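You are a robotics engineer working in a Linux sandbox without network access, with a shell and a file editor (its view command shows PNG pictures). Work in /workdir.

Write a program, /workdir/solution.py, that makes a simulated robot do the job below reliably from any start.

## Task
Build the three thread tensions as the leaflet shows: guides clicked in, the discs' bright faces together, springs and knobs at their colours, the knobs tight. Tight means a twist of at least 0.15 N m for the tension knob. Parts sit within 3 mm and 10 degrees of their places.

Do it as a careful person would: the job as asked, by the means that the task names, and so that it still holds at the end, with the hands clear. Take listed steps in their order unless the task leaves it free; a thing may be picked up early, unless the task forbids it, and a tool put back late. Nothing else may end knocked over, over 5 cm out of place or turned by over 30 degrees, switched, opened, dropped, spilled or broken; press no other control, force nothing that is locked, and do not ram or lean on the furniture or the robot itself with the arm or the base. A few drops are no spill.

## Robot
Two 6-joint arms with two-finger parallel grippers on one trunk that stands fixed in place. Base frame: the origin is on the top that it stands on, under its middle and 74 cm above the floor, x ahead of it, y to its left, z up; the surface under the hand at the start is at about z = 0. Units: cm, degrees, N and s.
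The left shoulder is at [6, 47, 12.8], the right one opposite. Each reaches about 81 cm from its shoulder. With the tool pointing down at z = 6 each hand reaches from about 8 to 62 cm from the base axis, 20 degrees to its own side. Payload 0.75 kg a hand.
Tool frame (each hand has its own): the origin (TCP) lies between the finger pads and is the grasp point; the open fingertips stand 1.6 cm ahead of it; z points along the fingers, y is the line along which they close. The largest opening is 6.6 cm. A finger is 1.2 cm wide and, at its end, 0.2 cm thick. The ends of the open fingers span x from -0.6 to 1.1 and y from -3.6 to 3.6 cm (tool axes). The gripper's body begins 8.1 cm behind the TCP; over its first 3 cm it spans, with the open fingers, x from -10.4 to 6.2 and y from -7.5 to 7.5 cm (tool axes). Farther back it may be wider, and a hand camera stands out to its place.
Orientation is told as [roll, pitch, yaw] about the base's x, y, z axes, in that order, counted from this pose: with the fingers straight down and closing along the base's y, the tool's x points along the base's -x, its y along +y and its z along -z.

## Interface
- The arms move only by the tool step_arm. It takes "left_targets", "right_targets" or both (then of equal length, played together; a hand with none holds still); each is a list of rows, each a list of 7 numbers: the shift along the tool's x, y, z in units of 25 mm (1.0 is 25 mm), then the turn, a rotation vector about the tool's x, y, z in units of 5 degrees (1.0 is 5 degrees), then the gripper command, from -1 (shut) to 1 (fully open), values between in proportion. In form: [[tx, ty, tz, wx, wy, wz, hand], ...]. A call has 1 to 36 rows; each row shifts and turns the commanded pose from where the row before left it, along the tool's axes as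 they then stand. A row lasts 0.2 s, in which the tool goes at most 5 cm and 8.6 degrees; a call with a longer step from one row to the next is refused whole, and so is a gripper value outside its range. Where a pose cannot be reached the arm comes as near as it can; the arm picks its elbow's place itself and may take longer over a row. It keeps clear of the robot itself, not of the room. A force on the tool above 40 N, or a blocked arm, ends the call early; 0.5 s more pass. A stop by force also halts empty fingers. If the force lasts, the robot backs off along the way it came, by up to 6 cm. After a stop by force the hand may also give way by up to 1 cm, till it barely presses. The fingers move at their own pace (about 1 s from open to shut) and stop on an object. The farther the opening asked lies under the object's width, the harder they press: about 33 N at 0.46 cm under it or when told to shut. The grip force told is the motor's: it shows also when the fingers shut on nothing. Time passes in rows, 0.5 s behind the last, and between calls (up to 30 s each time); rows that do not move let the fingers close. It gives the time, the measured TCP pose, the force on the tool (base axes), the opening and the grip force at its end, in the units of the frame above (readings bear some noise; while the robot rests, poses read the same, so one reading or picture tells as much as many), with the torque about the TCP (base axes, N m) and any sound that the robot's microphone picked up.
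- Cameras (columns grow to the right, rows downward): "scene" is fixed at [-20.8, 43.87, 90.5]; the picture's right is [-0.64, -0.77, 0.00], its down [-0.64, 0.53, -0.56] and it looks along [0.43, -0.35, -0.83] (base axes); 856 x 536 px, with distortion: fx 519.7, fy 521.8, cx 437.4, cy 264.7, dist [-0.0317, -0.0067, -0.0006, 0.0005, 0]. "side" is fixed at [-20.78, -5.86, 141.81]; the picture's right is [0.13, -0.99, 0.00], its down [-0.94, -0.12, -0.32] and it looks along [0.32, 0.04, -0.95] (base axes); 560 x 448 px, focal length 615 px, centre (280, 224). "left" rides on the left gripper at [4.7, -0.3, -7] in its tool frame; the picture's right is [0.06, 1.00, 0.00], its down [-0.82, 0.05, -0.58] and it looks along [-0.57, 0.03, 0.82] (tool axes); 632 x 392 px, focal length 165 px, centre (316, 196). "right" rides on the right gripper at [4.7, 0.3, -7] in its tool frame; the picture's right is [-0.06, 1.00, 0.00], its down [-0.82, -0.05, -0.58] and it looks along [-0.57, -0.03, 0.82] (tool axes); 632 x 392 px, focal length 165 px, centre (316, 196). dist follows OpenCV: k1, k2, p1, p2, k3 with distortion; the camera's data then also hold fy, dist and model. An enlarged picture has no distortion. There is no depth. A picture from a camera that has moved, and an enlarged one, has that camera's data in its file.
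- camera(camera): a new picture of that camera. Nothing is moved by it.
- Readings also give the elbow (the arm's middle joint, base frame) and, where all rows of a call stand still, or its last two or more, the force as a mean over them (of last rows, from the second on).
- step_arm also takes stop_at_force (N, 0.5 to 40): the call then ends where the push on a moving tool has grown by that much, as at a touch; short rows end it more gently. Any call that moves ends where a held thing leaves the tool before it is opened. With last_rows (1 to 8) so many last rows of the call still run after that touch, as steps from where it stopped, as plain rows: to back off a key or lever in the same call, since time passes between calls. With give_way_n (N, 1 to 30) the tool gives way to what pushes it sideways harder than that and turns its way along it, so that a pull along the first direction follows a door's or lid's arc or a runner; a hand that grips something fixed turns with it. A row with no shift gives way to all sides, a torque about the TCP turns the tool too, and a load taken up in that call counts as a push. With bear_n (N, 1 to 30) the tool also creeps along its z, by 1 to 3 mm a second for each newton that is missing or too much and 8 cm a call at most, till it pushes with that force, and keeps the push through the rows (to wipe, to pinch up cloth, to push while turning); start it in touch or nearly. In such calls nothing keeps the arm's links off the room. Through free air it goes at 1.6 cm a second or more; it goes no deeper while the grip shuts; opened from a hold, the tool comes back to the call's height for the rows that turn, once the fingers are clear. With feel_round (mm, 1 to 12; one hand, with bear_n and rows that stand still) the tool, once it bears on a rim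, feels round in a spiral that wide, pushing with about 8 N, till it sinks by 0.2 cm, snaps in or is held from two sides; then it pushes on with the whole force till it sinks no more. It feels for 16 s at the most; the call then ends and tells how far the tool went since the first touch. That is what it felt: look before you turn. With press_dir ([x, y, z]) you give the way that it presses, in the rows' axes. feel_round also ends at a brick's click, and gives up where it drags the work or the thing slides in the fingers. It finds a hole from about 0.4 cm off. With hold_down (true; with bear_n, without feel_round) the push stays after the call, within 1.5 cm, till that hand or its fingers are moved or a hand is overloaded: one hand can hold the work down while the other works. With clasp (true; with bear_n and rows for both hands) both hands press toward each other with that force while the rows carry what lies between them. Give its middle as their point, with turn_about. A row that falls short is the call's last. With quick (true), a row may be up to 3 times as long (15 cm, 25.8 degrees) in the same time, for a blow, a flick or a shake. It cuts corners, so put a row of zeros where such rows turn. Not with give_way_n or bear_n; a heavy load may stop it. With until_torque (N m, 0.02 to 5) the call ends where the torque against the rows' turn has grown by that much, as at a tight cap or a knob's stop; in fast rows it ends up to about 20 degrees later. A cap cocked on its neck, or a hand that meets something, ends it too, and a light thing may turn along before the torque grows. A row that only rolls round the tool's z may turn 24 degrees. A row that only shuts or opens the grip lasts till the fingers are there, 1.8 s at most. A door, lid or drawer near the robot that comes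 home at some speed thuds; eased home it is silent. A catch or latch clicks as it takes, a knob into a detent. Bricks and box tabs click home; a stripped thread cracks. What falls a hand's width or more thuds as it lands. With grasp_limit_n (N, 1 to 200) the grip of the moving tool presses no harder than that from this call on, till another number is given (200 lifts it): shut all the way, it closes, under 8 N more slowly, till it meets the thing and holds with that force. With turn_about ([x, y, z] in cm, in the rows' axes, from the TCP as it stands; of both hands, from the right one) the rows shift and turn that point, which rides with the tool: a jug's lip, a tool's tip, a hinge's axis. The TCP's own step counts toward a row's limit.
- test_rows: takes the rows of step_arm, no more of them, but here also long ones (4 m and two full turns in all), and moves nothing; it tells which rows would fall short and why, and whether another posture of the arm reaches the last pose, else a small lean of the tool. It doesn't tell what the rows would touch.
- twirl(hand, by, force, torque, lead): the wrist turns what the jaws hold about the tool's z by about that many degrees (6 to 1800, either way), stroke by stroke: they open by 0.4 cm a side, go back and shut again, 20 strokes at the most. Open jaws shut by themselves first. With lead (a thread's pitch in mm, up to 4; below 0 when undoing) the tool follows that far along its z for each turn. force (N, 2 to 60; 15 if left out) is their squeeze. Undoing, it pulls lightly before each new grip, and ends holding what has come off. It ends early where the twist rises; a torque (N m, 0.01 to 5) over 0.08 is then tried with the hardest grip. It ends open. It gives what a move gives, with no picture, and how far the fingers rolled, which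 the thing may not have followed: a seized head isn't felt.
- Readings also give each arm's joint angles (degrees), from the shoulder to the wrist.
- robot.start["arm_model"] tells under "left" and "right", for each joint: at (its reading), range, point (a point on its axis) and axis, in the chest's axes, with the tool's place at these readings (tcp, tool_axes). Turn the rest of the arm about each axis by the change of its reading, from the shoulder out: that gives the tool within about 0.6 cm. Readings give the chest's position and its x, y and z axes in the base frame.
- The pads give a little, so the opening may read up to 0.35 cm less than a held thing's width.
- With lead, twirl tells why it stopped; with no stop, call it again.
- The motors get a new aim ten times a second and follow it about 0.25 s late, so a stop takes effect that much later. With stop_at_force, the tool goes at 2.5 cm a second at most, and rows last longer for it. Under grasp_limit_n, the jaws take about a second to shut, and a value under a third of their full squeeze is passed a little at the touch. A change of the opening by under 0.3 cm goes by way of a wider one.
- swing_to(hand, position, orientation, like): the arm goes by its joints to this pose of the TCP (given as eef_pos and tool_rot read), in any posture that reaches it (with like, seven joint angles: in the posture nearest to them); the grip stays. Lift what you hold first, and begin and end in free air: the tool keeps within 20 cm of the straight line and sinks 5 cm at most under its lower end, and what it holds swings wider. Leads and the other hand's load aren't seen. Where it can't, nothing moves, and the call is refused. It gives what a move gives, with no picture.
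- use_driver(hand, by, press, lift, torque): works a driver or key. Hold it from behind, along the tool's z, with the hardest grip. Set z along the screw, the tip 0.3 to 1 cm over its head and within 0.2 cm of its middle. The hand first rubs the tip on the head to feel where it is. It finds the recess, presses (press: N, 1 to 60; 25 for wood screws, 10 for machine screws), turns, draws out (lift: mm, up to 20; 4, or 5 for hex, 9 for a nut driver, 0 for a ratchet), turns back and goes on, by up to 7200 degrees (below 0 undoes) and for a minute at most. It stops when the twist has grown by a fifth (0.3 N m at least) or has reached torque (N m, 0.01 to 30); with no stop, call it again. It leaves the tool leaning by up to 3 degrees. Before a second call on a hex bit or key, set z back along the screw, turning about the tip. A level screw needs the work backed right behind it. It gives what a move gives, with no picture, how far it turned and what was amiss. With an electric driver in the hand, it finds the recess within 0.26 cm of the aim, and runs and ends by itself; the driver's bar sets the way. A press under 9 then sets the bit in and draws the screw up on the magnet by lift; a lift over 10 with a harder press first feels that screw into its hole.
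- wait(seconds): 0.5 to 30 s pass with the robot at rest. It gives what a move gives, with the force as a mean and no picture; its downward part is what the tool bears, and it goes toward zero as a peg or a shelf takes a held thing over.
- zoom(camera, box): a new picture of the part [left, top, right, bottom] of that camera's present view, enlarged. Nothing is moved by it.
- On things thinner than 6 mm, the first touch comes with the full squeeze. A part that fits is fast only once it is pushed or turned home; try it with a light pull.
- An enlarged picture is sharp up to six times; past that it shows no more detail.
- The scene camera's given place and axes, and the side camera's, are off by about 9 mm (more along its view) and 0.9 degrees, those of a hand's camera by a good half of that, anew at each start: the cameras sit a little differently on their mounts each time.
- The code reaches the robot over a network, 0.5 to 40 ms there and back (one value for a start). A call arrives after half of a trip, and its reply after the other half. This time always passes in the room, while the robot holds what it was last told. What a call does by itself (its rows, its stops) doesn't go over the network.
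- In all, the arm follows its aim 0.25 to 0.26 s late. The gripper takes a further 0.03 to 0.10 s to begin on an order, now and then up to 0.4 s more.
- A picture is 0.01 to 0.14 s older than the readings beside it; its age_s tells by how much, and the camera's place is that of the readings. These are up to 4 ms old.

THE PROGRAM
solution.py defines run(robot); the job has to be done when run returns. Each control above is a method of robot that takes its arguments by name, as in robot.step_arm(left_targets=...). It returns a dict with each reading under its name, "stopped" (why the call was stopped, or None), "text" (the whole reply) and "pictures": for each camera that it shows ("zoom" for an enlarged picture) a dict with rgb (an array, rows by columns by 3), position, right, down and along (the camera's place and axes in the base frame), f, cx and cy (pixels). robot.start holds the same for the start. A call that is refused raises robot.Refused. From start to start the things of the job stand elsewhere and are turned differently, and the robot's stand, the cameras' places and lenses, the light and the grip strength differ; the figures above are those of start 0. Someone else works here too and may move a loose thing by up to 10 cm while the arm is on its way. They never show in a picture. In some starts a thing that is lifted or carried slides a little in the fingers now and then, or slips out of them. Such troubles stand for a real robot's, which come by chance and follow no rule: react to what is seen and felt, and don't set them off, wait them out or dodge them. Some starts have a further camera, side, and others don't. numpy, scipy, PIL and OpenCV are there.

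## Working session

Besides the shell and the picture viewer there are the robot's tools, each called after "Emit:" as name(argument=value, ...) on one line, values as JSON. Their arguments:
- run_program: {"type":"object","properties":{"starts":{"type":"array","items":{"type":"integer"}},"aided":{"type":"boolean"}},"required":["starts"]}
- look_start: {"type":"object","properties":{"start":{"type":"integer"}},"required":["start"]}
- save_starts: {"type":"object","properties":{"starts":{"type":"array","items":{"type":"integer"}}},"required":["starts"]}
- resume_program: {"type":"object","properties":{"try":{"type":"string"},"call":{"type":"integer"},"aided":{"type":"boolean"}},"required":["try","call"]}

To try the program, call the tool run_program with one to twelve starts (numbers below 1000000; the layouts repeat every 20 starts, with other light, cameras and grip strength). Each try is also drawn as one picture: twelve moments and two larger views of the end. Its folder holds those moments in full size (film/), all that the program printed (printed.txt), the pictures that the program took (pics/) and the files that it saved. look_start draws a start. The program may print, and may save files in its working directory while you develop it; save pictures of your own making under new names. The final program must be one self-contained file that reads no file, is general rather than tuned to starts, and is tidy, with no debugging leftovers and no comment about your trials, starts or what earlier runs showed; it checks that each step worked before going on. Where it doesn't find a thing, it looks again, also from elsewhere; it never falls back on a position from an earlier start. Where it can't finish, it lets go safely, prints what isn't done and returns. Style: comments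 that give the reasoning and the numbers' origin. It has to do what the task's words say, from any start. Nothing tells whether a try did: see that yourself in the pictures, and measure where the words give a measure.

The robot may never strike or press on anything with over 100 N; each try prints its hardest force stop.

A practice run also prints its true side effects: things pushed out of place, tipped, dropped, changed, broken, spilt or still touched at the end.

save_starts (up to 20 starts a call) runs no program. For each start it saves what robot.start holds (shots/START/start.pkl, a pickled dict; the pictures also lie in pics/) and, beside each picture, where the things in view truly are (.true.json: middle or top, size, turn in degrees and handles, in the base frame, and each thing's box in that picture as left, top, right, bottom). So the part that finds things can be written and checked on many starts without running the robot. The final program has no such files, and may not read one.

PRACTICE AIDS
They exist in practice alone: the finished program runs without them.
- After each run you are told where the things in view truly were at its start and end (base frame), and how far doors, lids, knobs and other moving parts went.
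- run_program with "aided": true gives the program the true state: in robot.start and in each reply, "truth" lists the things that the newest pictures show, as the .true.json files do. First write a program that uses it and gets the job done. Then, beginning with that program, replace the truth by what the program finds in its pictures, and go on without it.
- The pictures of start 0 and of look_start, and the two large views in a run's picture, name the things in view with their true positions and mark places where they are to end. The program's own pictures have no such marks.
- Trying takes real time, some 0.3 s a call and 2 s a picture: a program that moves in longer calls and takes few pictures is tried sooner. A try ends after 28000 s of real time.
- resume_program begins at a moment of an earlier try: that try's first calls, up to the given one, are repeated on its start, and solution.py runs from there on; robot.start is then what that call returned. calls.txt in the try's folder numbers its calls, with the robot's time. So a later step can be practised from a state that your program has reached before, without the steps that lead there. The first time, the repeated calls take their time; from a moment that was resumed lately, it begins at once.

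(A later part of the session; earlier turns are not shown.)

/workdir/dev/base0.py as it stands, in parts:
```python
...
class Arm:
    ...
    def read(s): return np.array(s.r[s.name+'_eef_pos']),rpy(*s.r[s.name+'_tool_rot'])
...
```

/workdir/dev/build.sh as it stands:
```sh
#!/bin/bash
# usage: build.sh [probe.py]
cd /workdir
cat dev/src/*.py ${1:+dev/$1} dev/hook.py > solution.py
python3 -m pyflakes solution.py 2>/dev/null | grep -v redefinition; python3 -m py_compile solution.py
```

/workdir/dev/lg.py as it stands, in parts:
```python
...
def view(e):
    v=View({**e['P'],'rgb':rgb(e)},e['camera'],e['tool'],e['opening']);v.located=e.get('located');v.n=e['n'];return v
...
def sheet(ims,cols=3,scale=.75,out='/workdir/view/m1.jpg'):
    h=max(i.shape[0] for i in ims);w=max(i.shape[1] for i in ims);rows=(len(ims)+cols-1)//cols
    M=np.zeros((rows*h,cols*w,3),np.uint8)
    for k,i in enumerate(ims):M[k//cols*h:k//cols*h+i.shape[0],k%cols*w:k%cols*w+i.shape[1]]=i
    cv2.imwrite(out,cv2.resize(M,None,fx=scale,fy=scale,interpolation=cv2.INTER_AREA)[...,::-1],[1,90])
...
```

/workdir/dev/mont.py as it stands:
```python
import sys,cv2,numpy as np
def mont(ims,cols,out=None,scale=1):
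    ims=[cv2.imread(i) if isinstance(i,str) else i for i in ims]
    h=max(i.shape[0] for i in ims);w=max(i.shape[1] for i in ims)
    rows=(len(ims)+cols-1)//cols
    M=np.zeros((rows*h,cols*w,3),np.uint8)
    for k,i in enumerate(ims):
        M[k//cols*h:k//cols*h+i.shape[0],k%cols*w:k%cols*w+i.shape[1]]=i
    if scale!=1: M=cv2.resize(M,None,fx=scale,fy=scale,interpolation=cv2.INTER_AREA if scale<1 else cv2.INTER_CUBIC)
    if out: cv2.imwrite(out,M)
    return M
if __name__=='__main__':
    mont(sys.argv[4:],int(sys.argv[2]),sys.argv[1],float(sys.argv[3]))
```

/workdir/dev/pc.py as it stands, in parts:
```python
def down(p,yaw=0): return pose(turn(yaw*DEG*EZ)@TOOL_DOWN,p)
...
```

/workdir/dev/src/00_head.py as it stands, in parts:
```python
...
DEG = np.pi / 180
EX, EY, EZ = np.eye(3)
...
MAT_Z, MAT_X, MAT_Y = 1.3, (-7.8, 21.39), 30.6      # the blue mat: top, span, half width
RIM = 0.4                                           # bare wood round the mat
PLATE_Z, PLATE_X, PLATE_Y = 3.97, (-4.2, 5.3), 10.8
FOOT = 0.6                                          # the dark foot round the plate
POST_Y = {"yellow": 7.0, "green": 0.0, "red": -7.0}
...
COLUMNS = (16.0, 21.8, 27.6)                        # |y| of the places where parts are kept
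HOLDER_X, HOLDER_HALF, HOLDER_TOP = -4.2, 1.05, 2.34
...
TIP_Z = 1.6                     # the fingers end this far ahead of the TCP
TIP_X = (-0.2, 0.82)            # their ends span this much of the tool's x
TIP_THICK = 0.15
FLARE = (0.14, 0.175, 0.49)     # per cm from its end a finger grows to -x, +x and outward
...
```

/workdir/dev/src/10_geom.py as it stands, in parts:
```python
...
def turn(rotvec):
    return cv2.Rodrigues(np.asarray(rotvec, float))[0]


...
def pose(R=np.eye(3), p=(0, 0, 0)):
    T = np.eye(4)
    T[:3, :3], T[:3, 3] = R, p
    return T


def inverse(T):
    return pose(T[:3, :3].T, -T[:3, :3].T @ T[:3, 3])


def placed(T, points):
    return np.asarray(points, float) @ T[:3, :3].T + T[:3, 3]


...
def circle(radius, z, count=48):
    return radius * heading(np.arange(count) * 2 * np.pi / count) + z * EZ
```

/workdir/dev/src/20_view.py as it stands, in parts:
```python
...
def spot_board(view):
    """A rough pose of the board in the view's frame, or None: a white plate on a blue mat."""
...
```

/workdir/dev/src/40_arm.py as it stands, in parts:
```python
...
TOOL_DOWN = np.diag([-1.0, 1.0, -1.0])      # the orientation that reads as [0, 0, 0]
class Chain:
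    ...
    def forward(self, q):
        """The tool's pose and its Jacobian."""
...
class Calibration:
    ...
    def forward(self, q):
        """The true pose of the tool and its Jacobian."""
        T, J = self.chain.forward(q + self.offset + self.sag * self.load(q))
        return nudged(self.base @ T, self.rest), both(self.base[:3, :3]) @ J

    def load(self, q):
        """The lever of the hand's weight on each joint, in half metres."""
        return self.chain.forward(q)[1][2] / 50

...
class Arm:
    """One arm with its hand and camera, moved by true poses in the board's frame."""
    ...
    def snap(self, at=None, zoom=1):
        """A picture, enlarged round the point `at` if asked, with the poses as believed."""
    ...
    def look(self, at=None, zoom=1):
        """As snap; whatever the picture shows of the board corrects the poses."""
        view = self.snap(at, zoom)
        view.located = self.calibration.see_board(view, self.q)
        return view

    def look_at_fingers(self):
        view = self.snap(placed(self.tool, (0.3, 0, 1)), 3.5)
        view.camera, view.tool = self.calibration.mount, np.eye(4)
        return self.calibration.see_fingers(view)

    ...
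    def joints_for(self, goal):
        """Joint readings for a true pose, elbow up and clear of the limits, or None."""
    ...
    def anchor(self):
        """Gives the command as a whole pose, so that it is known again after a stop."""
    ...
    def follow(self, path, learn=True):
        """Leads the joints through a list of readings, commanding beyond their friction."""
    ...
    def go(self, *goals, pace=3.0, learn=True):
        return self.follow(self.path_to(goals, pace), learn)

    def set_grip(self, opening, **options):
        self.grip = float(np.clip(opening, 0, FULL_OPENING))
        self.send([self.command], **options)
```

```bash
cd /workdir; cut -c1-250 runs/009_start14/log.txt | sed 's/ M \[[^]]*\]//; s/ None//g; s/  */ /g' | grep 'down\|roll 270\|roll 3 ' | sed 's/roll 3 q5 \([^ ]*\) .*, \([^ ]*\)\] \([^ ]*\) .*/\1 \2 \3/' | head -75; python3 dev/lg.py 009_start7 4 0.6 27 32 40 44 46 63 70 74 80 94 99 109 293 305 315 330
```

```text
[45 50s] down [ 0.2 -0.1 9.53] [ 0.01 0.1 -0.02 0.02 0. -0.01] F [-2.2, 5.9, -1.2] open 2.48 33.5
[46 52s] down [ 0.15 -0.19 9.14] [-0.05 0.01 -0.01 0.03 -0. 0.01] F [-1.2, 3.8, 0.1] open 2.48 33.1
[47 53s] down [ 0.18 -0.21 8.62] [-0.02 -0.02 -0.04 -0.04 0.05 -0.04] F [-1.8, 5.4, 0.0] open 2.48 32.8
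[49 55s] down [ 0.26 -0.13 5.97] [ 0.06 0.07 -0.04 0.21 0.05 0.07] F [-0.7, 2.9, 0.4] open 2.48 33.2
[74 77s] down [ 0.15 -0.15 9.39] [-0.05 0.05 -0.07 0.06 0.11 -0.01] F [-1.0, 6.3, -0.8] open 2.46 33.9
[75 78s] down [ 0.25 -0.22 9. ] [ 0.04 -0.02 -0.06 0.06 -0.04 0.02] F [-0.1, 2.3, 0.5] open 2.46 33.2
[76 80s] down [ 0.26 -0.2 8.56] [ 0.06 0.01 0. -0.16 -0.12 -0.02] F [0.4, -1.0, 1.8] open 2.46 32.8
[78 82s] down [ 0.25 -0.24 6.21] [ 0.05 -0.03 -0. -0.07 0.04 0.17] F [1.1, -3.9, 1.7] open 2.45 33.1
[111 113s] down [ 0.22 -0.08 9.42] [ 0. 0.14 -0.05 0.26 0.17 -0.01] F [-1.3, 5.5, -2.0] open 1.9 33.2
[112 114s] down [ 0.26 -0.25 9.14] [ 0.05 -0.03 0.08 -0.02 0.03 0.02] F [-1.0, 2.8, -0.8] open 1.9 32.7
[113 116s] down [ 0.27 -0.23 8.63] [ 0.05 -0.01 0.06 -0.23 -0.05 -0.01] F [1.2, -6.4, 0.9] open 1.9 32.9
[115 118s] down [ 0.27 -0.16 6.74] [ 0.05 0.06 0.23 -0.15 -0.02 0.05] F [-2.3, 5.8, -1.5] open 1.9 33.1
[163 170s] down [ 0.27 0.38 10.14] [ 0. 0.11 0.02 0.15 -0.04 -0.07] F [0.4, 3.4, 1.4] open 1.33 13.7
[164 171s] down [0.21 0.18 9.5 ] [-0.06 -0.08 -0.21 -0.14 -0.03 -0.05] F [-0.2, 0.6, -0.4] open 1.33 12.9
[165 172s] down [0.18 0.25 9.18] [-0.08 -0.01 -0.04 0.15 0.11 -0.12] F [0.3, 0.7, 0.5] open 1.33 13.3
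[167 174s] down [0.23 0.37 7.96] [-0.04 0.11 -0.01 0.31 -0.04 -0.06] F [0.6, 3.1, 1.4] open 1.33 13.8
[195 202s] down [-0.15 -0.17 10.3 ] [-0.02 -0.1 -0.14 -0.08 0.02 -0.01] F [-1.2, -3.5, 0.4] open 2.86 33.1
[196 203s] down [-0.14 -0.11 10.02] [-0.01 -0.04 -0.42 0.05 -0.02 0.01] F [1.0, 2.4, 4.8] open 2.86 33.1
[197 204s] down [-0.14 -0.11 10.02] [-0.01 -0.04 -0.42 0.19 -0.06 0.01] F [0.5, 0.2, 12.1] open 2.86 33.6
[199 214s] roll 270 q5 134.7 [ 0.03 -0.11 9.91] [1.1, -2.4, 7.4] [0.02, -0.17, 0.15] 2.91 11.4
[206 225s] roll 270 q5 134.3 [0.01 0.01 9.96] [0.0, 0.1, 1.1] [-0.11, 0.03, 0.09] 2.94 9.4
[213 235s] roll 270 q5 134.5 [-0.01 0.03 9.78] [2.9, 5.3, 0.0] [-0.1, 0.07, 0.11] 2.91 9.1
[220 246s] roll 270 q5 134.4 [-0.06 0.09 9.56] [0.7, 1.1, 0.7] [-0.12, 0.13, 0.11] 2.9 8.8
[227 256s] roll 270 q5 134.6 [0.03 0. 9.39] [1.2, 2.4, 1.8] [-0.15, -0.04, 0.12] 2.91 8.9
[234 268s] roll 270 q5 134.3 [ 0. -0.04 9.27] [-0.4, 0.6, 0.6] [0.05, -0.09, 0.1] 2.92 8.8
[243 281s] roll 270 q5 134.9 [-0.02 0.06 9.21] [-0.3, -3.4, -0.2] [0.05, 0.0, 0.08] 2.93 9.1
[250 293s] roll 270 q5 134.4 [-0.01 0.02 9.12] [0.3, 0.7, 1.2] [-0.1, -0.03, 0.14] 2.91 8.3
[258 303s] roll 270 q5 -50.1 [ 0.63 -0.83 8.92] [-0.2, -4.1, 0.0] [-0.04, 0.07, -0.14] 2.54 6.1 stopped in row 5 (right hand): the torque grew by the amount asked; the commanded pose is now the measured one
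[266 310s] 2.6 0.35 2.87
[273 315s] 1.9 0.39 2.9
[274 316s] 5.1 0.4 2.9
[275 317s] 8.0 0.43 2.9
[276 318s] 10.9 0.41 2.9
[278 318s] 13.8 0.38 2.89
[279 319s] 16.9 0.35 2.89
[280 320s] 19.9 0.39 2.89
[281 320s] 22.8 0.43 2.89
[283 321s] 25.6 0.47 2.89
[284 322s] 28.6 0.48 2.89
[285 322s] 31.7 0.41 2.87
[286 323s] 34.5 0.47 2.84
[288 324s] 37.8 0.49 2.84
[289 325s] 41.0 0.45 2.84
[290 326s] 43.6 0.4 2.83
[291 326s] 46.7 0.52 2.84
[293 327s] 49.4 0.57 2.84
[294 328s] 52.4 0.59 2.84
[295 328s] 55.7 0.52 2.84
[296 329s] 58.6 0.52 2.91
[298 330s] 61.6 0.46 2.87
[299 331s] 64.4 0.52 2.83
[300 331s] 67.6 0.45 2.83
[301 332s] 70.8 0.45 2.85
[303 333s] 74.3 0.24 2.82
```

View /workdir/view/m1.jpg

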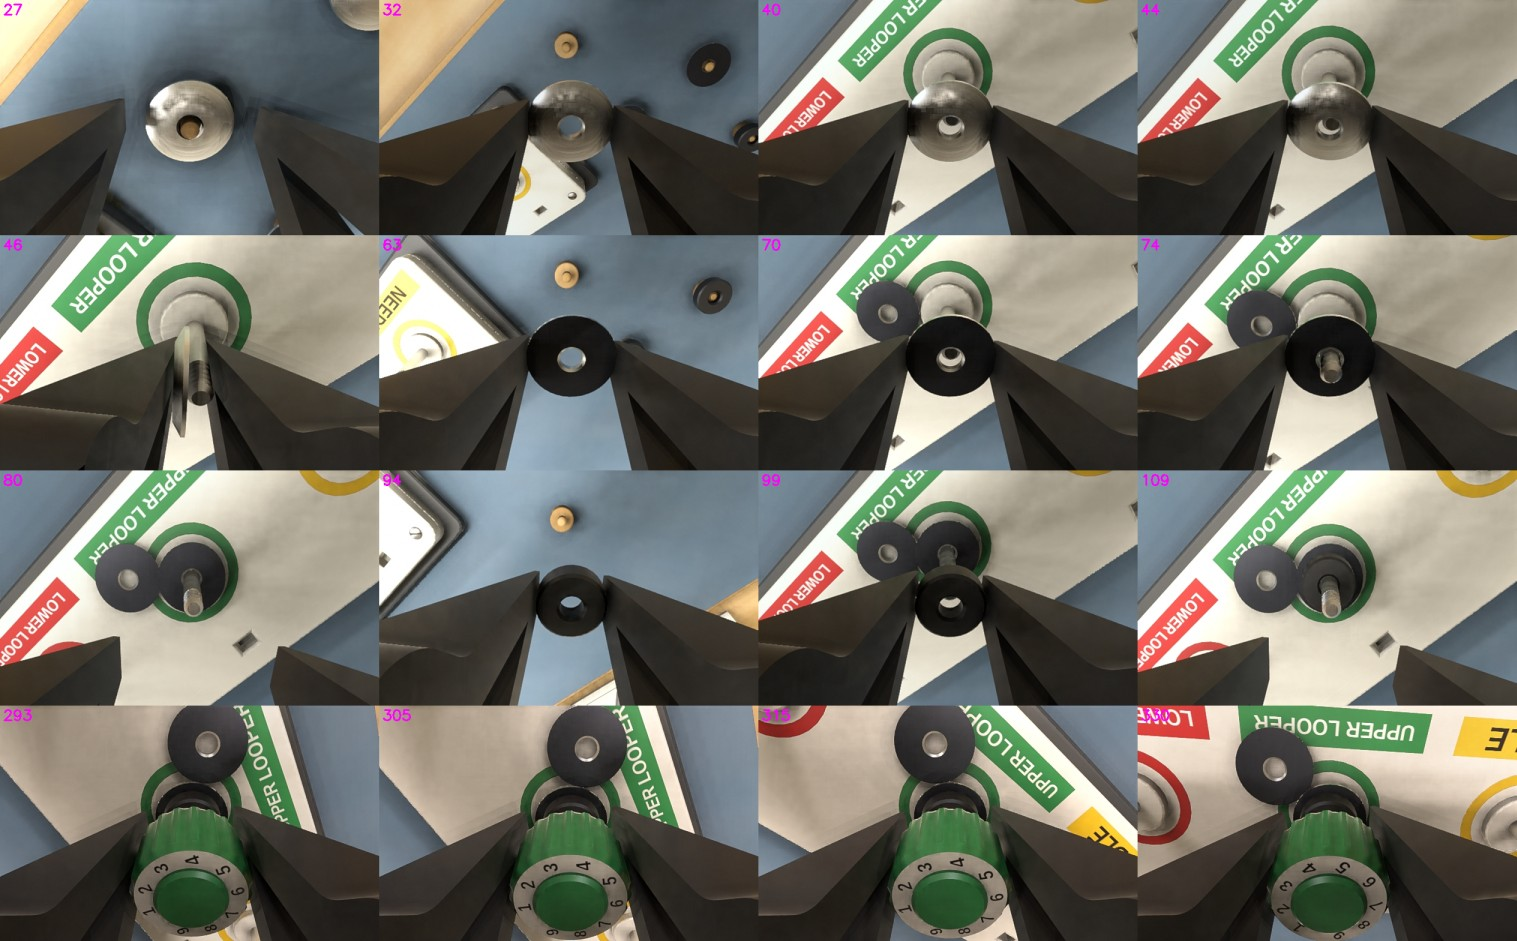

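```bash
cd /workdir; cat > dev/src/35_room.py <<'E'
# ============================================================================ the room
# Rows of x from, x to, y from, y to and top: the board, the plate and the guides' holders.
BLOCKS = np.array(
    [[MAT_X[0] - RIM, MAT_X[1] + RIM, -MAT_Y - RIM, MAT_Y + RIM, MAT_Z],
     [PLATE_X[0] - FOOT, PLATE_X[1] + FOOT, -PLATE_Y - FOOT, PLATE_Y + FOOT, FOOT_Z],
     [PLATE_X[0], PLATE_X[1], -PLATE_Y, PLATE_Y, PLATE_Z]]
    + [[HOLDER_X - HOLDER_HALF, HOLDER_X + HOLDER_HALF, -y - HOLDER_HALF, -y + HOLDER_HALF,
        HOLDER_TOP] for y in COLUMNS])


def beside_blocks(points):
    x, y = points[..., :1], points[..., 1:2]
    return np.max([BLOCKS[:, 0] - x, x - BLOCKS[:, 1], BLOCKS[:, 2] - y, y - BLOCKS[:, 3]], 0)


def ground(points):
    """The height of the surface under each point."""
    return ((beside_blocks(points) < 0) * BLOCKS[:, 4]).max(-1)


def hand_points(opening):
    """Points on the hand's surface in the tool's frame, and the room that each should have."""
    points = [(TIP_X[0] - FLARE[0] * d + u * (TIP_X[1] - TIP_X[0] + (FLARE[0] + FLARE[1]) * d),
               side * (opening / 2 + v * (TIP_THICK + FLARE[2] * d)), TIP_Z - d)
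              for d in (0, 0.5, 1, 1.7, 2.5, 3.5, 4.5, 6, 7.5, 9)
              for u in (0, 0.5, 1) for v in (0, 1) for side in (1, -1)]
    # The gripper's body and the wrist, as the robot's description gives them.
    points += itertools.product(np.linspace(-10.4, 6.2, 8), np.linspace(-7.5, 7.5, 7), [-8.1])
    points += itertools.product(np.linspace(-10.4, 6.2, 5), np.linspace(-7.5, 7.5, 5), [-12])
    points = np.vstack([points, circle(5, -17, 8), circle(5, -22, 8)])
    return points, np.clip(0.15 * (TIP_Z - points[:, 2]) - 0.05, -0.05, 0.8)


def clearance(tools, hand, pillars):
    """The room to spare round the hand at each pose; pillars are rows of x, y, radius, top."""
    points, wanted = hand
    tools = np.asarray(tools)
    points = points @ np.swapaxes(tools[..., :3, :3], -1, -2) + tools[..., None, :3, 3]
    z = points[..., 2:]
    blocks = np.maximum(beside_blocks(points), z - BLOCKS[:, 4]).min(-1)
    beside = np.hypot(points[..., :1] - pillars[:, 0], points[..., 1:2] - pillars[:, 1])
    things = np.maximum(beside - pillars[:, 2], z - pillars[:, 3]).min(-1)
    things = (np.minimum(things, LEAFLET_X - points[..., 0]) - wanted).min(-1)
    # The fingertips may go right down to a surface, so surfaces only count where they are hit.
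    surfaces = (np.minimum(blocks, z[..., 0]) - wanted).min(-1)
    return np.where(surfaces < 0, np.minimum(surfaces, things), things)


def robot_pillars(base):
    """The camera pole and the two arms' feet, for this pose of the robot's base."""
    rows = np.array([[0, 0, 5.2, 3.8], [0, 0, 3.7, 10.5], [0, 0, 2.2, 200]]
                    + [[6, y, r, top] for y in (47, -47) for r, top in ((11.5, 2.5), (7.5, 16))])
    rows[:, :2] = placed(base, rows[:, :3] * (1, 1, 0))[:, :2]
    return rows


E
python3 - <<'E'
s=open('/workdir/dev/src/00_head.py').read()
s=s.replace("FOOT = 0.6                                          # the dark foot round the plate","FOOT, FOOT_Z = 0.6, 2.6                             # the dark foot round the plate\nLEAFLET_X = 21.5                                    # the leaflet stands right behind the mat")
open('/workdir/dev/src/00_head.py','w').write(s)
E
cat > dev/pg.py <<'E'
def pillars(A):return np.vstack([robot_pillars(A.calibration.base),[[0,y,1.5,10] for y in(-7,0,7)]])
def travel(A,goal):
    q1=A.joints_for(goal);hand=hand_points(6.6)
    def leg(a,b):
        n=int(abs(b-a)@[70,70,45,17,25,17]/2.6**2/.6)+2
        return [a+(b-a)*(.5-.5*np.cos(np.pi*t)) for t in np.arange(1,n+1)/n]
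    via=A.joints_for(down(placed(A.calibration.base,(26,20 if A.side=='left' else -20,20)),0))
    for path in (leg(A.q,q1),leg(A.q,np.r_[via[:5],A.q[5]])+leg(np.r_[via[:5],A.q[5]],np.r_[via[:5],q1[5]])+leg(np.r_[via[:5],q1[5]],q1)):
        c=clearance([A.calibration.forward(q)[0] for q in path],hand,pillars(A))
        if c.min()>min(1,c[0]-.1,c[-1]-.1):return A.follow(path)
    print('no path')
def gaze(A,pt,yaw,dist,slant,lean=0):
    for dy in (0,20,-20,40,-40,60,-60,90,-90):
        R=turn((yaw+dy)*DEG*EZ)@turn(-lean*DEG*EY)@TOOL_DOWN
        loc=A.calibration.mount[:3,3]+dist*np.array([-np.sin(slant*DEG),0,np.cos(slant*DEG)])
        g=pose(R,pt-R@loc)
        if clearance(g,hand_points(6.6),pillars(A))>1.2 and A.joints_for(g) is not None:
            return travel(A,g)
    print('no gaze',pt)
E
cat > dev/p6.py <<'E'
def run(robot):
    L,R=Arm(robot,'left'),Arm(robot,'right')
    L.go(down((24,45,25)))
    A=R;A.anchor();A.go(down((24,-40,28)))
    f=[A.look_at_fingers()];A.set_grip(2);f+=[A.look_at_fingers()];A.grip=6.6
    A.go(down((21,-6,33)))
    v=A.snap();B=spot_board(v);A.calibration.base=inverse(B)
    for k in range(2):f+=[A.look(np.array([0,0,4.]),1+k).located]
    assert f[-1]
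    for p,yaw in (((3,-7,15),0),((3,-20,15),80)):
        travel(A,down(p,yaw));f+=[A.look().located]
    print(f)
    for p,yaw in (((-9,-23,1),0),((4,-23,1),0),((-3,-15,1),90),((-3,-30,1),90)):
        p=np.array(p,float);gaze(A,p,yaw,26,8,12);v=A.look(p,2.5);v.entry['tag']='gaze'
    th=[t for t in robot.start['truth'] ];o=np.array(max([t['centre'] for t in th if t['name']=='tension spring'],key=lambda c:c[1]))[:2]+(-9.3,16)
    for t in th:
        if t['name'] in('thread guide','tension knob'):
            p=np.array(t['centre'])-np.r_[o,0]
            if t['name']=='tension knob' and abs(p[0]-2.3)<.1:continue
            for yaw in (20,110):
                gaze(A,p,yaw,18,20,12);v=A.look(p,4);v.entry['tag']='close';v.entry['thing']=t;v.entry['p']=p
E
cat dev/pc.py dev/pg.py dev/p6.py > dev/_p.py; dev/build.sh _p.py
```

```text
(no output)
```

Emit:
run_program(starts=[21,23,25,29,31,32,33,38], aided=true)

```text
start 21: the program ran to its end; ended at 83 s after 35 calls; force stops 0; side effects: none; picture: runs/010_start21/film.png
truly, at the start (base frame, cm): tension disc middle [21.5, 11.5, 2.3], turned -90.0 degrees; tension disc middle [28.0, 11.5, 2.3], turned -90.0 degrees; spring seat middle [34.5, 11.5, 2.5], turned -90.0 degrees; tension spring middle [34.5, -26.3, 2.9], turned -90.0 degrees; tension disc middle [21.5, 17.3, 2.3], turned -90.0 degrees; tension disc middle [28.0, 17.3, 2.3], turned -90.0 degrees; spring seat middle [34.5, 17.3, 2.5], turned -90.0 degrees; tension spring middle [34.5, -32.1, 2.9], turned -90.0 degrees; tension disc middle [21.5, 23.1, 2.3], turned -90.0 degrees; tension disc middle [28.0, 23.1, 2.3], turned -90.0 degrees; spring seat middle [34.5, 23.1, 2.5], turned -90.0 degrees; tension spring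 middle [34.5, -20.5, 2.9], turned -90.0 degrees; tension knob middle [27.3, -36.7, 1.8], turned -119.0 degrees; thread guide middle [15.1, -18.3, 1.5], turned 165.0 degrees; tension knob middle [27.5, -20.5, 2.4], turned -90.0 degrees; thread guide middle [23.3, -23.9, 2.8], turned -112.0 degrees
truly, at the end (base frame, cm): tension disc middle [21.5, 11.5, 2.3], turned -90.0 degrees; tension disc middle [28.0, 11.5, 2.3], turned -90.0 degrees; spring seat middle [34.5, 11.5, 2.5], turned -90.0 degrees; tension spring middle [34.5, -26.3, 2.9], turned -90.0 degrees; tension disc middle [21.5, 17.3, 2.3], turned -90.0 degrees; tension disc middle [28.0, 17.3, 2.3], turned -90.0 degrees; spring seat middle [34.5, 17.3, 2.5], turned -90.0 degrees; tension spring middle [34.5, -32.1, 2.9], turned -90.0 degrees; tension disc middle [21.5, 23.1, 2.3], turned -90.0 degrees; tension disc middle [28.0, 23.1, 2.3], turned -90.0 degrees; spring seat middle [34.5, 23.1, 2.5], turned -90.0 degrees; tension spring middle [34.5, -20.5, 2.9], turned -90.0 degrees; tension knob middle [27.3, -36.7, 1.8], turned -119.0 degrees; thread guide middle [15.1, -18.3, 1.5], turned 165.0 degrees; tension knob middle [27.5, -20.5, 2.4], turned -90.0 degrees; thread guide middle [23.3, -23.9, 2.8], turned -112.0 degrees

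start 23: the program ran to its end; ended at 82 s after 35 calls; force stops 0; side effects: none; picture: runs/010_start23/film.png
truly, at the start (base frame, cm): tension disc middle [21.5, 16.5, 2.3], turned -90.0 degrees; tension disc middle [28.0, 16.5, 2.3], turned -90.0 degrees; spring seat middle [34.5, 16.5, 2.5], turned -90.0 degrees; tension spring middle [34.5, -21.3, 2.9], turned -90.0 degrees; tension disc middle [21.5, 22.3, 2.3], turned -90.0 degrees; tension disc middle [28.0, 22.3, 2.3], turned -90.0 degrees; spring seat middle [34.5, 22.3, 2.5], turned -90.0 degrees; tension spring middle [34.5, -27.1, 2.9], turned -90.0 degrees; tension disc middle [21.5, 28.1, 2.3], turned -90.0 degrees; tension disc middle [28.0, 28.1, 2.3], turned -90.0 degrees; spring seat middle [34.5, 28.1, 2.5], turned -90.0 degrees; tension spring middle [34.5, -15.5, 2.9], turned -90.0 degrees; tension knob middle [24.8, -32.7, 1.5], turned -5.0 degrees; thread guide middle [13.4, -9.6, 1.5], turned -53.0 degrees; tension knob middle [27.5, -15.5, 2.4], turned -90.0 degrees; thread guide middle [17.3, -24.1, 2.8], turned 58.0 degrees
truly, at the end (base frame, cm): tension disc middle [21.5, 16.5, 2.3], turned -90.0 degrees; tension disc middle [28.0, 16.5, 2.3], turned -90.0 degrees; spring seat middle [34.5, 16.5, 2.5], turned -90.0 degrees; tension spring middle [34.5, -21.3, 2.9], turned -90.0 degrees; tension disc middle [21.5, 22.3, 2.3], turned -90.0 degrees; tension disc middle [28.0, 22.3, 2.3], turned -90.0 degrees; spring seat middle [34.5, 22.3, 2.5], turned -90.0 degrees; tension spring middle [34.5, -27.1, 2.9], turned -90.0 degrees; tension disc middle [21.5, 28.1, 2.3], turned -90.0 degrees; tension disc middle [28.0, 28.1, 2.3], turned -90.0 degrees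; spring seat middle [34.5, 28.1, 2.5], turned -90.0 degrees; tension spring middle [34.5, -15.5, 2.9], turned -90.0 degrees; tension knob middle [24.8, -32.7, 1.5], turned -5.0 degrees; thread guide middle [13.4, -9.6, 1.5], turned -53.0 degrees; tension knob middle [27.5, -15.5, 2.4], turned -90.0 degrees; thread guide middle [17.3, -24.1, 2.8], turned 58.0 degrees

start 25: the program ran to its end; ended at 90 s after 36 calls; force stops 0; side effects: none; picture: runs/010_start25/film.png
truly, at the start (base frame, cm): tension disc middle [16.5, 6.5, 2.3], turned -90.0 degrees; tension disc middle [23.0, 6.5, 2.3], turned -90.0 degrees; spring seat middle [29.5, 6.5, 2.5], turned -90.0 degrees; tension spring middle [29.5, -31.3, 2.9], turned -90.0 degrees; tension disc middle [16.5, 12.3, 2.3], turned -90.0 degrees; tension disc middle [23.0, 12.3, 2.3], turned -90.0 degrees; spring seat middle [29.5, 12.3, 2.5], turned -90.0 degrees; tension spring middle [29.5, -37.1, 2.9], turned -90.0 degrees; tension disc middle [16.5, 18.1, 2.3], turned -90.0 degrees; tension disc middle [23.0, 18.1, 2.3], turned -90.0 degrees; spring seat middle [29.5, 18.1, 2.5], turned -90.0 degrees; tension spring middle [29.5, -25.5, 2.9], turned -90.0 degrees; tension knob middle [23.9, -44.0, 1.1], turned 162.0 degrees; thread guide middle [7.3, -26.1, 1.5], turned -107.0 degrees; tension knob middle [22.5, -25.5, 2.4], turned -90.0 degrees; thread guide middle [12.2, -30.1, 2.8], turned -164.0 degrees
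truly, at the end (base frame, cm): tension disc middle [16.5, 6.5, 2.3], turned -90.0 degrees; tension disc middle [23.0, 6.5, 2.3], turned -90.0 degrees; spring seat middle [29.5, 6.5, 2.5], turned -90.0 degrees; tension spring middle [29.5, -31.3, 2.9], turned -90.0 degrees; tension disc middle [16.5, 12.3, 2.3], turned -90.0 degrees; tension disc middle [23.0, 12.3, 2.3], turned -90.0 degrees; spring seat middle [29.5, 12.3, 2.5], turned -90.0 degrees; tension spring middle [29.5, -37.1, 2.9], turned -90.0 degrees; tension disc middle [16.5, 18.1, 2.3], turned -90.0 degrees; tension disc middle [23.0, 18.1, 2.3], turned -90.0 degrees; spring seat middle [29.5, 18.1, 2.5], turned -90.0 degrees; tension spring middle [29.5, -25.5, 2.9], turned -90.0 degrees; tension knob middle [23.9, -44.0, 1.1], turned 162.0 degrees; thread guide middle [7.3, -26.1, 1.5], turned -107.0 degrees; tension knob middle [22.5, -25.5, 2.4], turned -90.0 degrees; thread guide middle [12.2, -30.1, 2.8], turned -164.0 degrees

start 29: the program ran to its end; ended at 93 s after 39 calls; force stops 0; side effects: none; picture: runs/010_start29/film.png
truly, at the start (base frame, cm): tension disc middle [11.5, 16.5, 2.3], turned -90.0 degrees; tension disc middle [18.0, 16.5, 2.3], turned -90.0 degrees; spring seat middle [24.5, 16.5, 2.5], turned -90.0 degrees; tension spring middle [24.5, -21.3, 2.9], turned -90.0 degrees; tension disc middle [11.5, 22.3, 2.3], turned -90.0 degrees; tension disc middle [18.0, 22.3, 2.3], turned -90.0 degrees; spring seat middle [24.5, 22.3, 2.5], turned -90.0 degrees; tension spring middle [24.5, -27.1, 2.9], turned -90.0 degrees; tension disc middle [11.5, 28.1, 2.3], turned -90.0 degrees; tension disc middle [18.0, 28.1, 2.3], turned -90.0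 degrees; spring seat middle [24.5, 28.1, 2.5], turned -90.0 degrees; tension spring middle [24.5, -15.5, 2.9], turned -90.0 degrees; tension knob middle [15.0, -31.9, 1.7], turned 155.0 degrees; thread guide middle [2.7, -12.3, 1.5], turned -89.0 degrees; tension knob middle [16.8, -16.6, 2.4], turned 6.0 degrees; thread guide middle [8.3, -23.5, 2.8], turned 107.0 degrees
truly, at the end (base frame, cm): tension disc middle [11.5, 16.5, 2.3], turned -90.0 degrees; tension disc middle [18.0, 16.5, 2.3], turned -90.0 degrees; spring seat middle [24.5, 16.5, 2.5], turned -90.0 degrees; tension spring middle [24.5, -21.3, 2.9], turned -90.0 degrees; tension disc middle [11.5, 22.3, 2.3], turned -90.0 degrees; tension disc middle [18.0, 22.3, 2.3], turned -90.0 degrees; spring seat middle [24.5, 22.3, 2.5], turned -90.0 degrees; tension spring middle [24.5, -27.1, 2.9], turned -90.0 degrees; tension disc middle [11.5, 28.1, 2.3], turned -90.0 degrees; tension disc middle [18.0, 28.1, 2.3], turned -90.0 degrees; spring seat middle [24.5, 28.1, 2.5], turned -90.0 degrees; tension spring middle [24.5, -15.5, 2.9], turned -90.0 degrees; tension knob middle [15.0, -31.9, 1.7], turned 155.0 degrees; thread guide middle [2.7, -12.3, 1.5], turned -89.0 degrees; tension knob middle [16.8, -16.6, 2.4], turned 6.0 degrees; thread guide middle [8.3, -23.5, 2.8], turned 107.0 degrees

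start 31: the program ran to its end; ended at 66 s after 34 calls; force stops 0; side effects: none; picture: runs/010_start31/film.png
truly, at the start (base frame, cm): tension disc middle [11.5, 21.5, 2.3], turned -90.0 degrees; tension disc middle [18.0, 21.5, 2.3], turned -90.0 degrees; spring seat middle [24.5, 21.5, 2.5], turned -90.0 degrees; tension spring middle [24.5, -16.3, 2.9], turned -90.0 degrees; tension disc middle [11.5, 27.3, 2.3], turned -90.0 degrees; tension disc middle [18.0, 27.3, 2.3], turned -90.0 degrees; spring seat middle [24.5, 27.3, 2.5], turned -90.0 degrees; tension spring middle [24.5, -22.1, 2.9], turned -90.0 degrees; tension disc middle [11.5, 33.1, 2.3], turned -90.0 degrees; tension disc middle [18.0, 33.1, 2.3], turned -90.0 degrees; spring seat middle [24.5, 33.1, 2.5], turned -90.0 degrees; tension spring middle [24.5, -10.5, 2.9], turned -90.0 degrees; tension knob middle [19.3, -25.1, 2.4], turned 82.0 degrees; thread guide middle [3.7, -12.2, 1.5], turned -1.0 degrees; tension knob middle [17.5, -10.5, 2.4], turned -90.0 degrees; thread guide middle [3.7, -13.7, 0.4], turned 120.0 degrees
truly, at the end (base frame, cm): tension disc middle [11.5, 21.5, 2.3], turned -90.0 degrees; tension disc middle [18.0, 21.5, 2.3], turned -90.0 degrees; spring seat middle [24.5, 21.5, 2.5], turned -90.0 degrees; tension spring middle [24.5, -16.3, 2.9], turned -90.0 degrees; tension disc middle [11.5, 27.3, 2.3], turned -90.0 degrees; tension disc middle [18.0, 27.3, 2.3], turned -90.0 degrees; spring seat middle [24.5, 27.3, 2.5], turned -90.0 degrees; tension spring middle [24.5, -22.1, 2.9], turned -90.0 degrees; tension disc middle [11.5, 33.1, 2.3], turned -90.0 degrees; tension disc middle [18.0, 33.1, 2.3], turned -90.0 degrees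; spring seat middle [24.5, 33.1, 2.5], turned -90.0 degrees; tension spring middle [24.5, -10.5, 2.9], turned -90.0 degrees; tension knob middle [19.3, -25.1, 2.4], turned 82.0 degrees; thread guide middle [3.7, -12.2, 1.5], turned -1.0 degrees; tension knob middle [17.5, -10.5, 2.4], turned -90.0 degrees; thread guide middle [3.7, -13.7, 0.4], turned 120.0 degrees

start 32: the program ran to its end; ended at 76 s after 33 calls; force stops 0; side effects: none; picture: runs/010_start32/film.png
truly, at the start (base frame, cm): tension disc middle [11.5, 11.5, 2.3], turned -90.0 degrees; tension disc middle [18.0, 11.5, 2.3], turned -90.0 degrees; spring seat middle [24.5, 11.5, 2.5], turned -90.0 degrees; tension spring middle [24.5, -26.3, 2.9], turned -90.0 degrees; tension disc middle [11.5, 17.3, 2.3], turned -90.0 degrees; tension disc middle [18.0, 17.3, 2.3], turned -90.0 degrees; spring seat middle [24.5, 17.3, 2.5], turned -90.0 degrees; tension spring middle [24.5, -32.1, 2.9], turned -90.0 degrees; tension disc middle [11.5, 23.1, 2.3], turned -90.0 degrees; tension disc middle [18.0, 23.1, 2.3], turned -90.0 degrees; spring seat middle [24.5, 23.1, 2.5], turned -90.0 degrees; tension spring middle [24.5, -20.5, 2.9], turned -90.0 degrees; tension knob middle [18.4, -38.3, 1.1], turned 26.0 degrees; thread guide middle [6.0, -17.4, 1.5], turned -157.0 degrees; tension knob middle [17.5, -20.5, 2.4], turned -90.0 degrees; thread guide middle [12.7, -22.7, 2.8], turned -104.0 degrees
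truly, at the end (base frame, cm): tension disc middle [11.5, 11.5, 2.3], turned -90.0 degrees; tension disc middle [18.0, 11.5, 2.3], turned -90.0 degrees; spring seat middle [24.5, 11.5, 2.5], turned -90.0 degrees; tension spring middle [24.5, -26.3, 2.9], turned -90.0 degrees; tension disc middle [11.5, 17.3, 2.3], turned -90.0 degrees; tension disc middle [18.0, 17.3, 2.3], turned -90.0 degrees; spring seat middle [24.5, 17.3, 2.5], turned -90.0 degrees; tension spring middle [24.5, -32.1, 2.9], turned -90.0 degrees; tension disc middle [11.5, 23.1, 2.3], turned -90.0 degrees; tension disc middle [18.0, 23.1, 2.3], turned -90.0 degrees; spring seat middle [24.5, 23.1, 2.5], turned -90.0 degrees; tension spring middle [24.5, -20.5, 2.9], turned -90.0 degrees; tension knob middle [18.4, -38.3, 1.1], turned 26.0 degrees; thread guide middle [6.0, -17.4, 1.5], turned -157.0 degrees; tension knob middle [17.5, -20.5, 2.4], turned -90.0 degrees; thread guide middle [12.7, -22.7, 2.8], turned -104.0 degrees

start 33: the program ran to its end; ended at 11 s after 8 calls; force stops 0; side effects: none; picture: runs/010_start33/film.png
truly, at the start (base frame, cm): tension disc middle [11.5, 21.5, 2.3], turned -90.0 degrees; tension disc middle [18.0, 21.5, 2.3], turned -90.0 degrees; spring seat middle [24.5, 21.5, 2.5], turned -90.0 degrees; tension spring middle [24.5, -16.3, 2.9], turned -90.0 degrees; tension disc middle [11.5, 27.3, 2.3], turned -90.0 degrees; tension disc middle [18.0, 27.3, 2.3], turned -90.0 degrees; spring seat middle [24.5, 27.3, 2.5], turned -90.0 degrees; tension spring middle [24.5, -22.1, 2.9], turned -90.0 degrees; tension disc middle [11.5, 33.1, 2.3], turned -90.0 degrees; tension disc middle [18.0, 33.1, 2.3], turned -90.0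 degrees; spring seat middle [24.5, 33.1, 2.5], turned -90.0 degrees; tension spring middle [24.5, -10.5, 2.9], turned -90.0 degrees; tension knob middle [17.5, -22.1, 2.4], turned -90.0 degrees; thread guide middle [1.1, -10.3, 1.5], turned 142.0 degrees; tension knob middle [17.2, -9.7, 2.4], turned 83.0 degrees; thread guide middle [6.3, -14.1, 1.5], turned 66.0 degrees
truly, at the end (base frame, cm): tension disc middle [11.5, 21.5, 2.3], turned -90.0 degrees; tension disc middle [18.0, 21.5, 2.3], turned -90.0 degrees; spring seat middle [24.5, 21.5, 2.5], turned -90.0 degrees; tension spring middle [24.5, -16.3, 2.9], turned -90.0 degrees; tension disc middle [11.5, 27.3, 2.3], turned -90.0 degrees; tension disc middle [18.0, 27.3, 2.3], turned -90.0 degrees; spring seat middle [24.5, 27.3, 2.5], turned -90.0 degrees; tension spring middle [24.5, -22.1, 2.9], turned -90.0 degrees; tension disc middle [11.5, 33.1, 2.3], turned -90.0 degrees; tension disc middle [18.0, 33.1, 2.3], turned -90.0 degrees; spring seat middle [24.5, 33.1, 2.5], turned -90.0 degrees; tension spring middle [24.5, -10.5, 2.9], turned -90.0 degrees; tension knob middle [17.5, -22.1, 2.4], turned -90.0 degrees; thread guide middle [1.1, -10.3, 1.5], turned 142.0 degrees; tension knob middle [17.2, -9.7, 2.4], turned 83.0 degrees; thread guide middle [6.3, -14.1, 1.5], turned 66.0 degrees
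Traceback (most recent call last):
  File "solution.py", line 807, in run
    try:_run(ROBOT)
        ~~~~^^^^^^^
  File "solution.py", line 758, in run
    v=A.snap();B=spot_board(v);A.calibration.base=inverse(B)
                                                  ~~~~~~~^^^
  File "solution.py", line 84, in inverse
    return pose(T[:3, :3].T, -T[:3, :3].T @ T[:3, 3])
                ~^^^^^^^^
TypeError: 'NoneType' object is not subscriptable

start 38: the program ran to its end; ended at 112 s after 42 calls; force stops 0; side effects: none; picture: runs/010_start38/film.png
truly, at the start (base frame, cm): tension disc middle [21.5, 11.5, 2.3], turned -90.0 degrees; tension disc middle [28.0, 11.5, 2.3], turned -90.0 degrees; spring seat middle [34.5, 11.5, 2.5], turned -90.0 degrees; tension spring middle [34.5, -26.3, 2.9], turned -90.0 degrees; tension disc middle [21.5, 17.3, 2.3], turned -90.0 degrees; tension disc middle [28.0, 17.3, 2.3], turned -90.0 degrees; spring seat middle [34.5, 17.3, 2.5], turned -90.0 degrees; tension spring middle [34.5, -32.1, 2.9], turned -90.0 degrees; tension disc middle [21.5, 23.1, 2.3], turned -90.0 degrees; tension disc middle [28.0, 23.1, 2.3], turned -90.0 degrees; spring seat middle [34.5, 23.1, 2.5], turned -90.0 degrees; tension spring middle [34.5, -20.5, 2.9], turned -90.0 degrees; tension knob middle [25.5, -40.5, 1.1], turned -120.0 degrees; thread guide middle [14.1, -20.4, 0.4], turned -116.0 degrees; tension knob middle [29.9, -21.1, 2.4], turned 150.0 degrees; thread guide middle [15.5, -28.0, 1.5], turned 124.0 degrees
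truly, at the end (base frame, cm): tension disc middle [21.5, 11.5, 2.3], turned -90.0 degrees; tension disc middle [28.0, 11.5, 2.3], turned -90.0 degrees; spring seat middle [34.5, 11.5, 2.5], turned -90.0 degrees; tension spring middle [34.5, -26.3, 2.9], turned -90.0 degrees; tension disc middle [21.5, 17.3, 2.3], turned -90.0 degrees; tension disc middle [28.0, 17.3, 2.3], turned -90.0 degrees; spring seat middle [34.5, 17.3, 2.5], turned -90.0 degrees; tension spring middle [34.5, -32.1, 2.9], turned -90.0 degrees; tension disc middle [21.5, 23.1, 2.3], turned -90.0 degrees; tension disc middle [28.0, 23.1, 2.3], turned -90.0 degrees; spring seat middle [34.5, 23.1, 2.5], turned -90.0 degrees; tension spring middle [34.5, -20.5, 2.9], turned -90.0 degrees; tension knob middle [25.5, -40.5, 1.1], turned -120.0 degrees; thread guide middle [14.1, -20.4, 0.4], turned -116.0 degrees; tension knob middle [29.9, -21.1, 2.4], turned 150.0 degrees; thread guide middle [15.5, -28.0, 1.5], turned 124.0 degrees
```

```bash
cd /workdir; tail -n 6 runs/010_*/log.txt | cut -c1-200
```

```text
==> runs/010_start21/log.txt <==
[14 24s] [True, True, True, True, True, True]
[35 83s] real time 79 cpu 1

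==> runs/010_start23/log.txt <==
[14 23s] [True, True, True, True, True, True]
[35 82s] real time 76 cpu 1

==> runs/010_start25/log.txt <==
[14 24s] [True, True, True, True, True, True]
[36 90s] real time 85 cpu 1

==> runs/010_start29/log.txt <==
[14 23s] [True, True, True, True, True, True]
[30 71s] no path
[39 93s] real time 89 cpu 1

==> runs/010_start31/log.txt <==
[14 20s] [True, True, True, True, True, True]
[29 59s] no path
[34 66s] real time 66 cpu 1

==> runs/010_start32/log.txt <==
[14 24s] [True, True, True, True, True, True]
[22 47s] no path
[23 47s] no path
[33 76s] real time 75 cpu 1

==> runs/010_start33/log.txt <==
  File "solution.py", line 84, in inverse
    return pose(T[:3, :3].T, -T[:3, :3].T @ T[:3, 3])
                ~^^^^^^^^
TypeError: 'NoneType' object is not subscriptable

[8 11s] real time 12 cpu 1

==> runs/010_start38/log.txt <==
[14 24s] [True, True, True, True, True, True]
[42 112s] real time 106 cpu 1
```

```bash
cd /workdir; python3 - <<'E'
from dev.lg import *
ims=[]
L=load('010_start33');ims.append(lab(rgb(L[8]),'33'))
v=view(L[8]);
for s in (21,23,31,38):
    L=load('010_start%d'%s)
    g=[e for e in L.values() if e.get('tag')=='gaze'];c=[e for e in L.values() if e.get('tag')=='close' and e['thing']['tilt']>10]
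    ims+=[lab(rgb(e),'%d:%d'%(s,e['n'])) for e in (g[:1] if s==21 else [g[0],g[2+(s==23)]])+c]
sheet(ims,4,.62)
E
```

```text
(no output)
```

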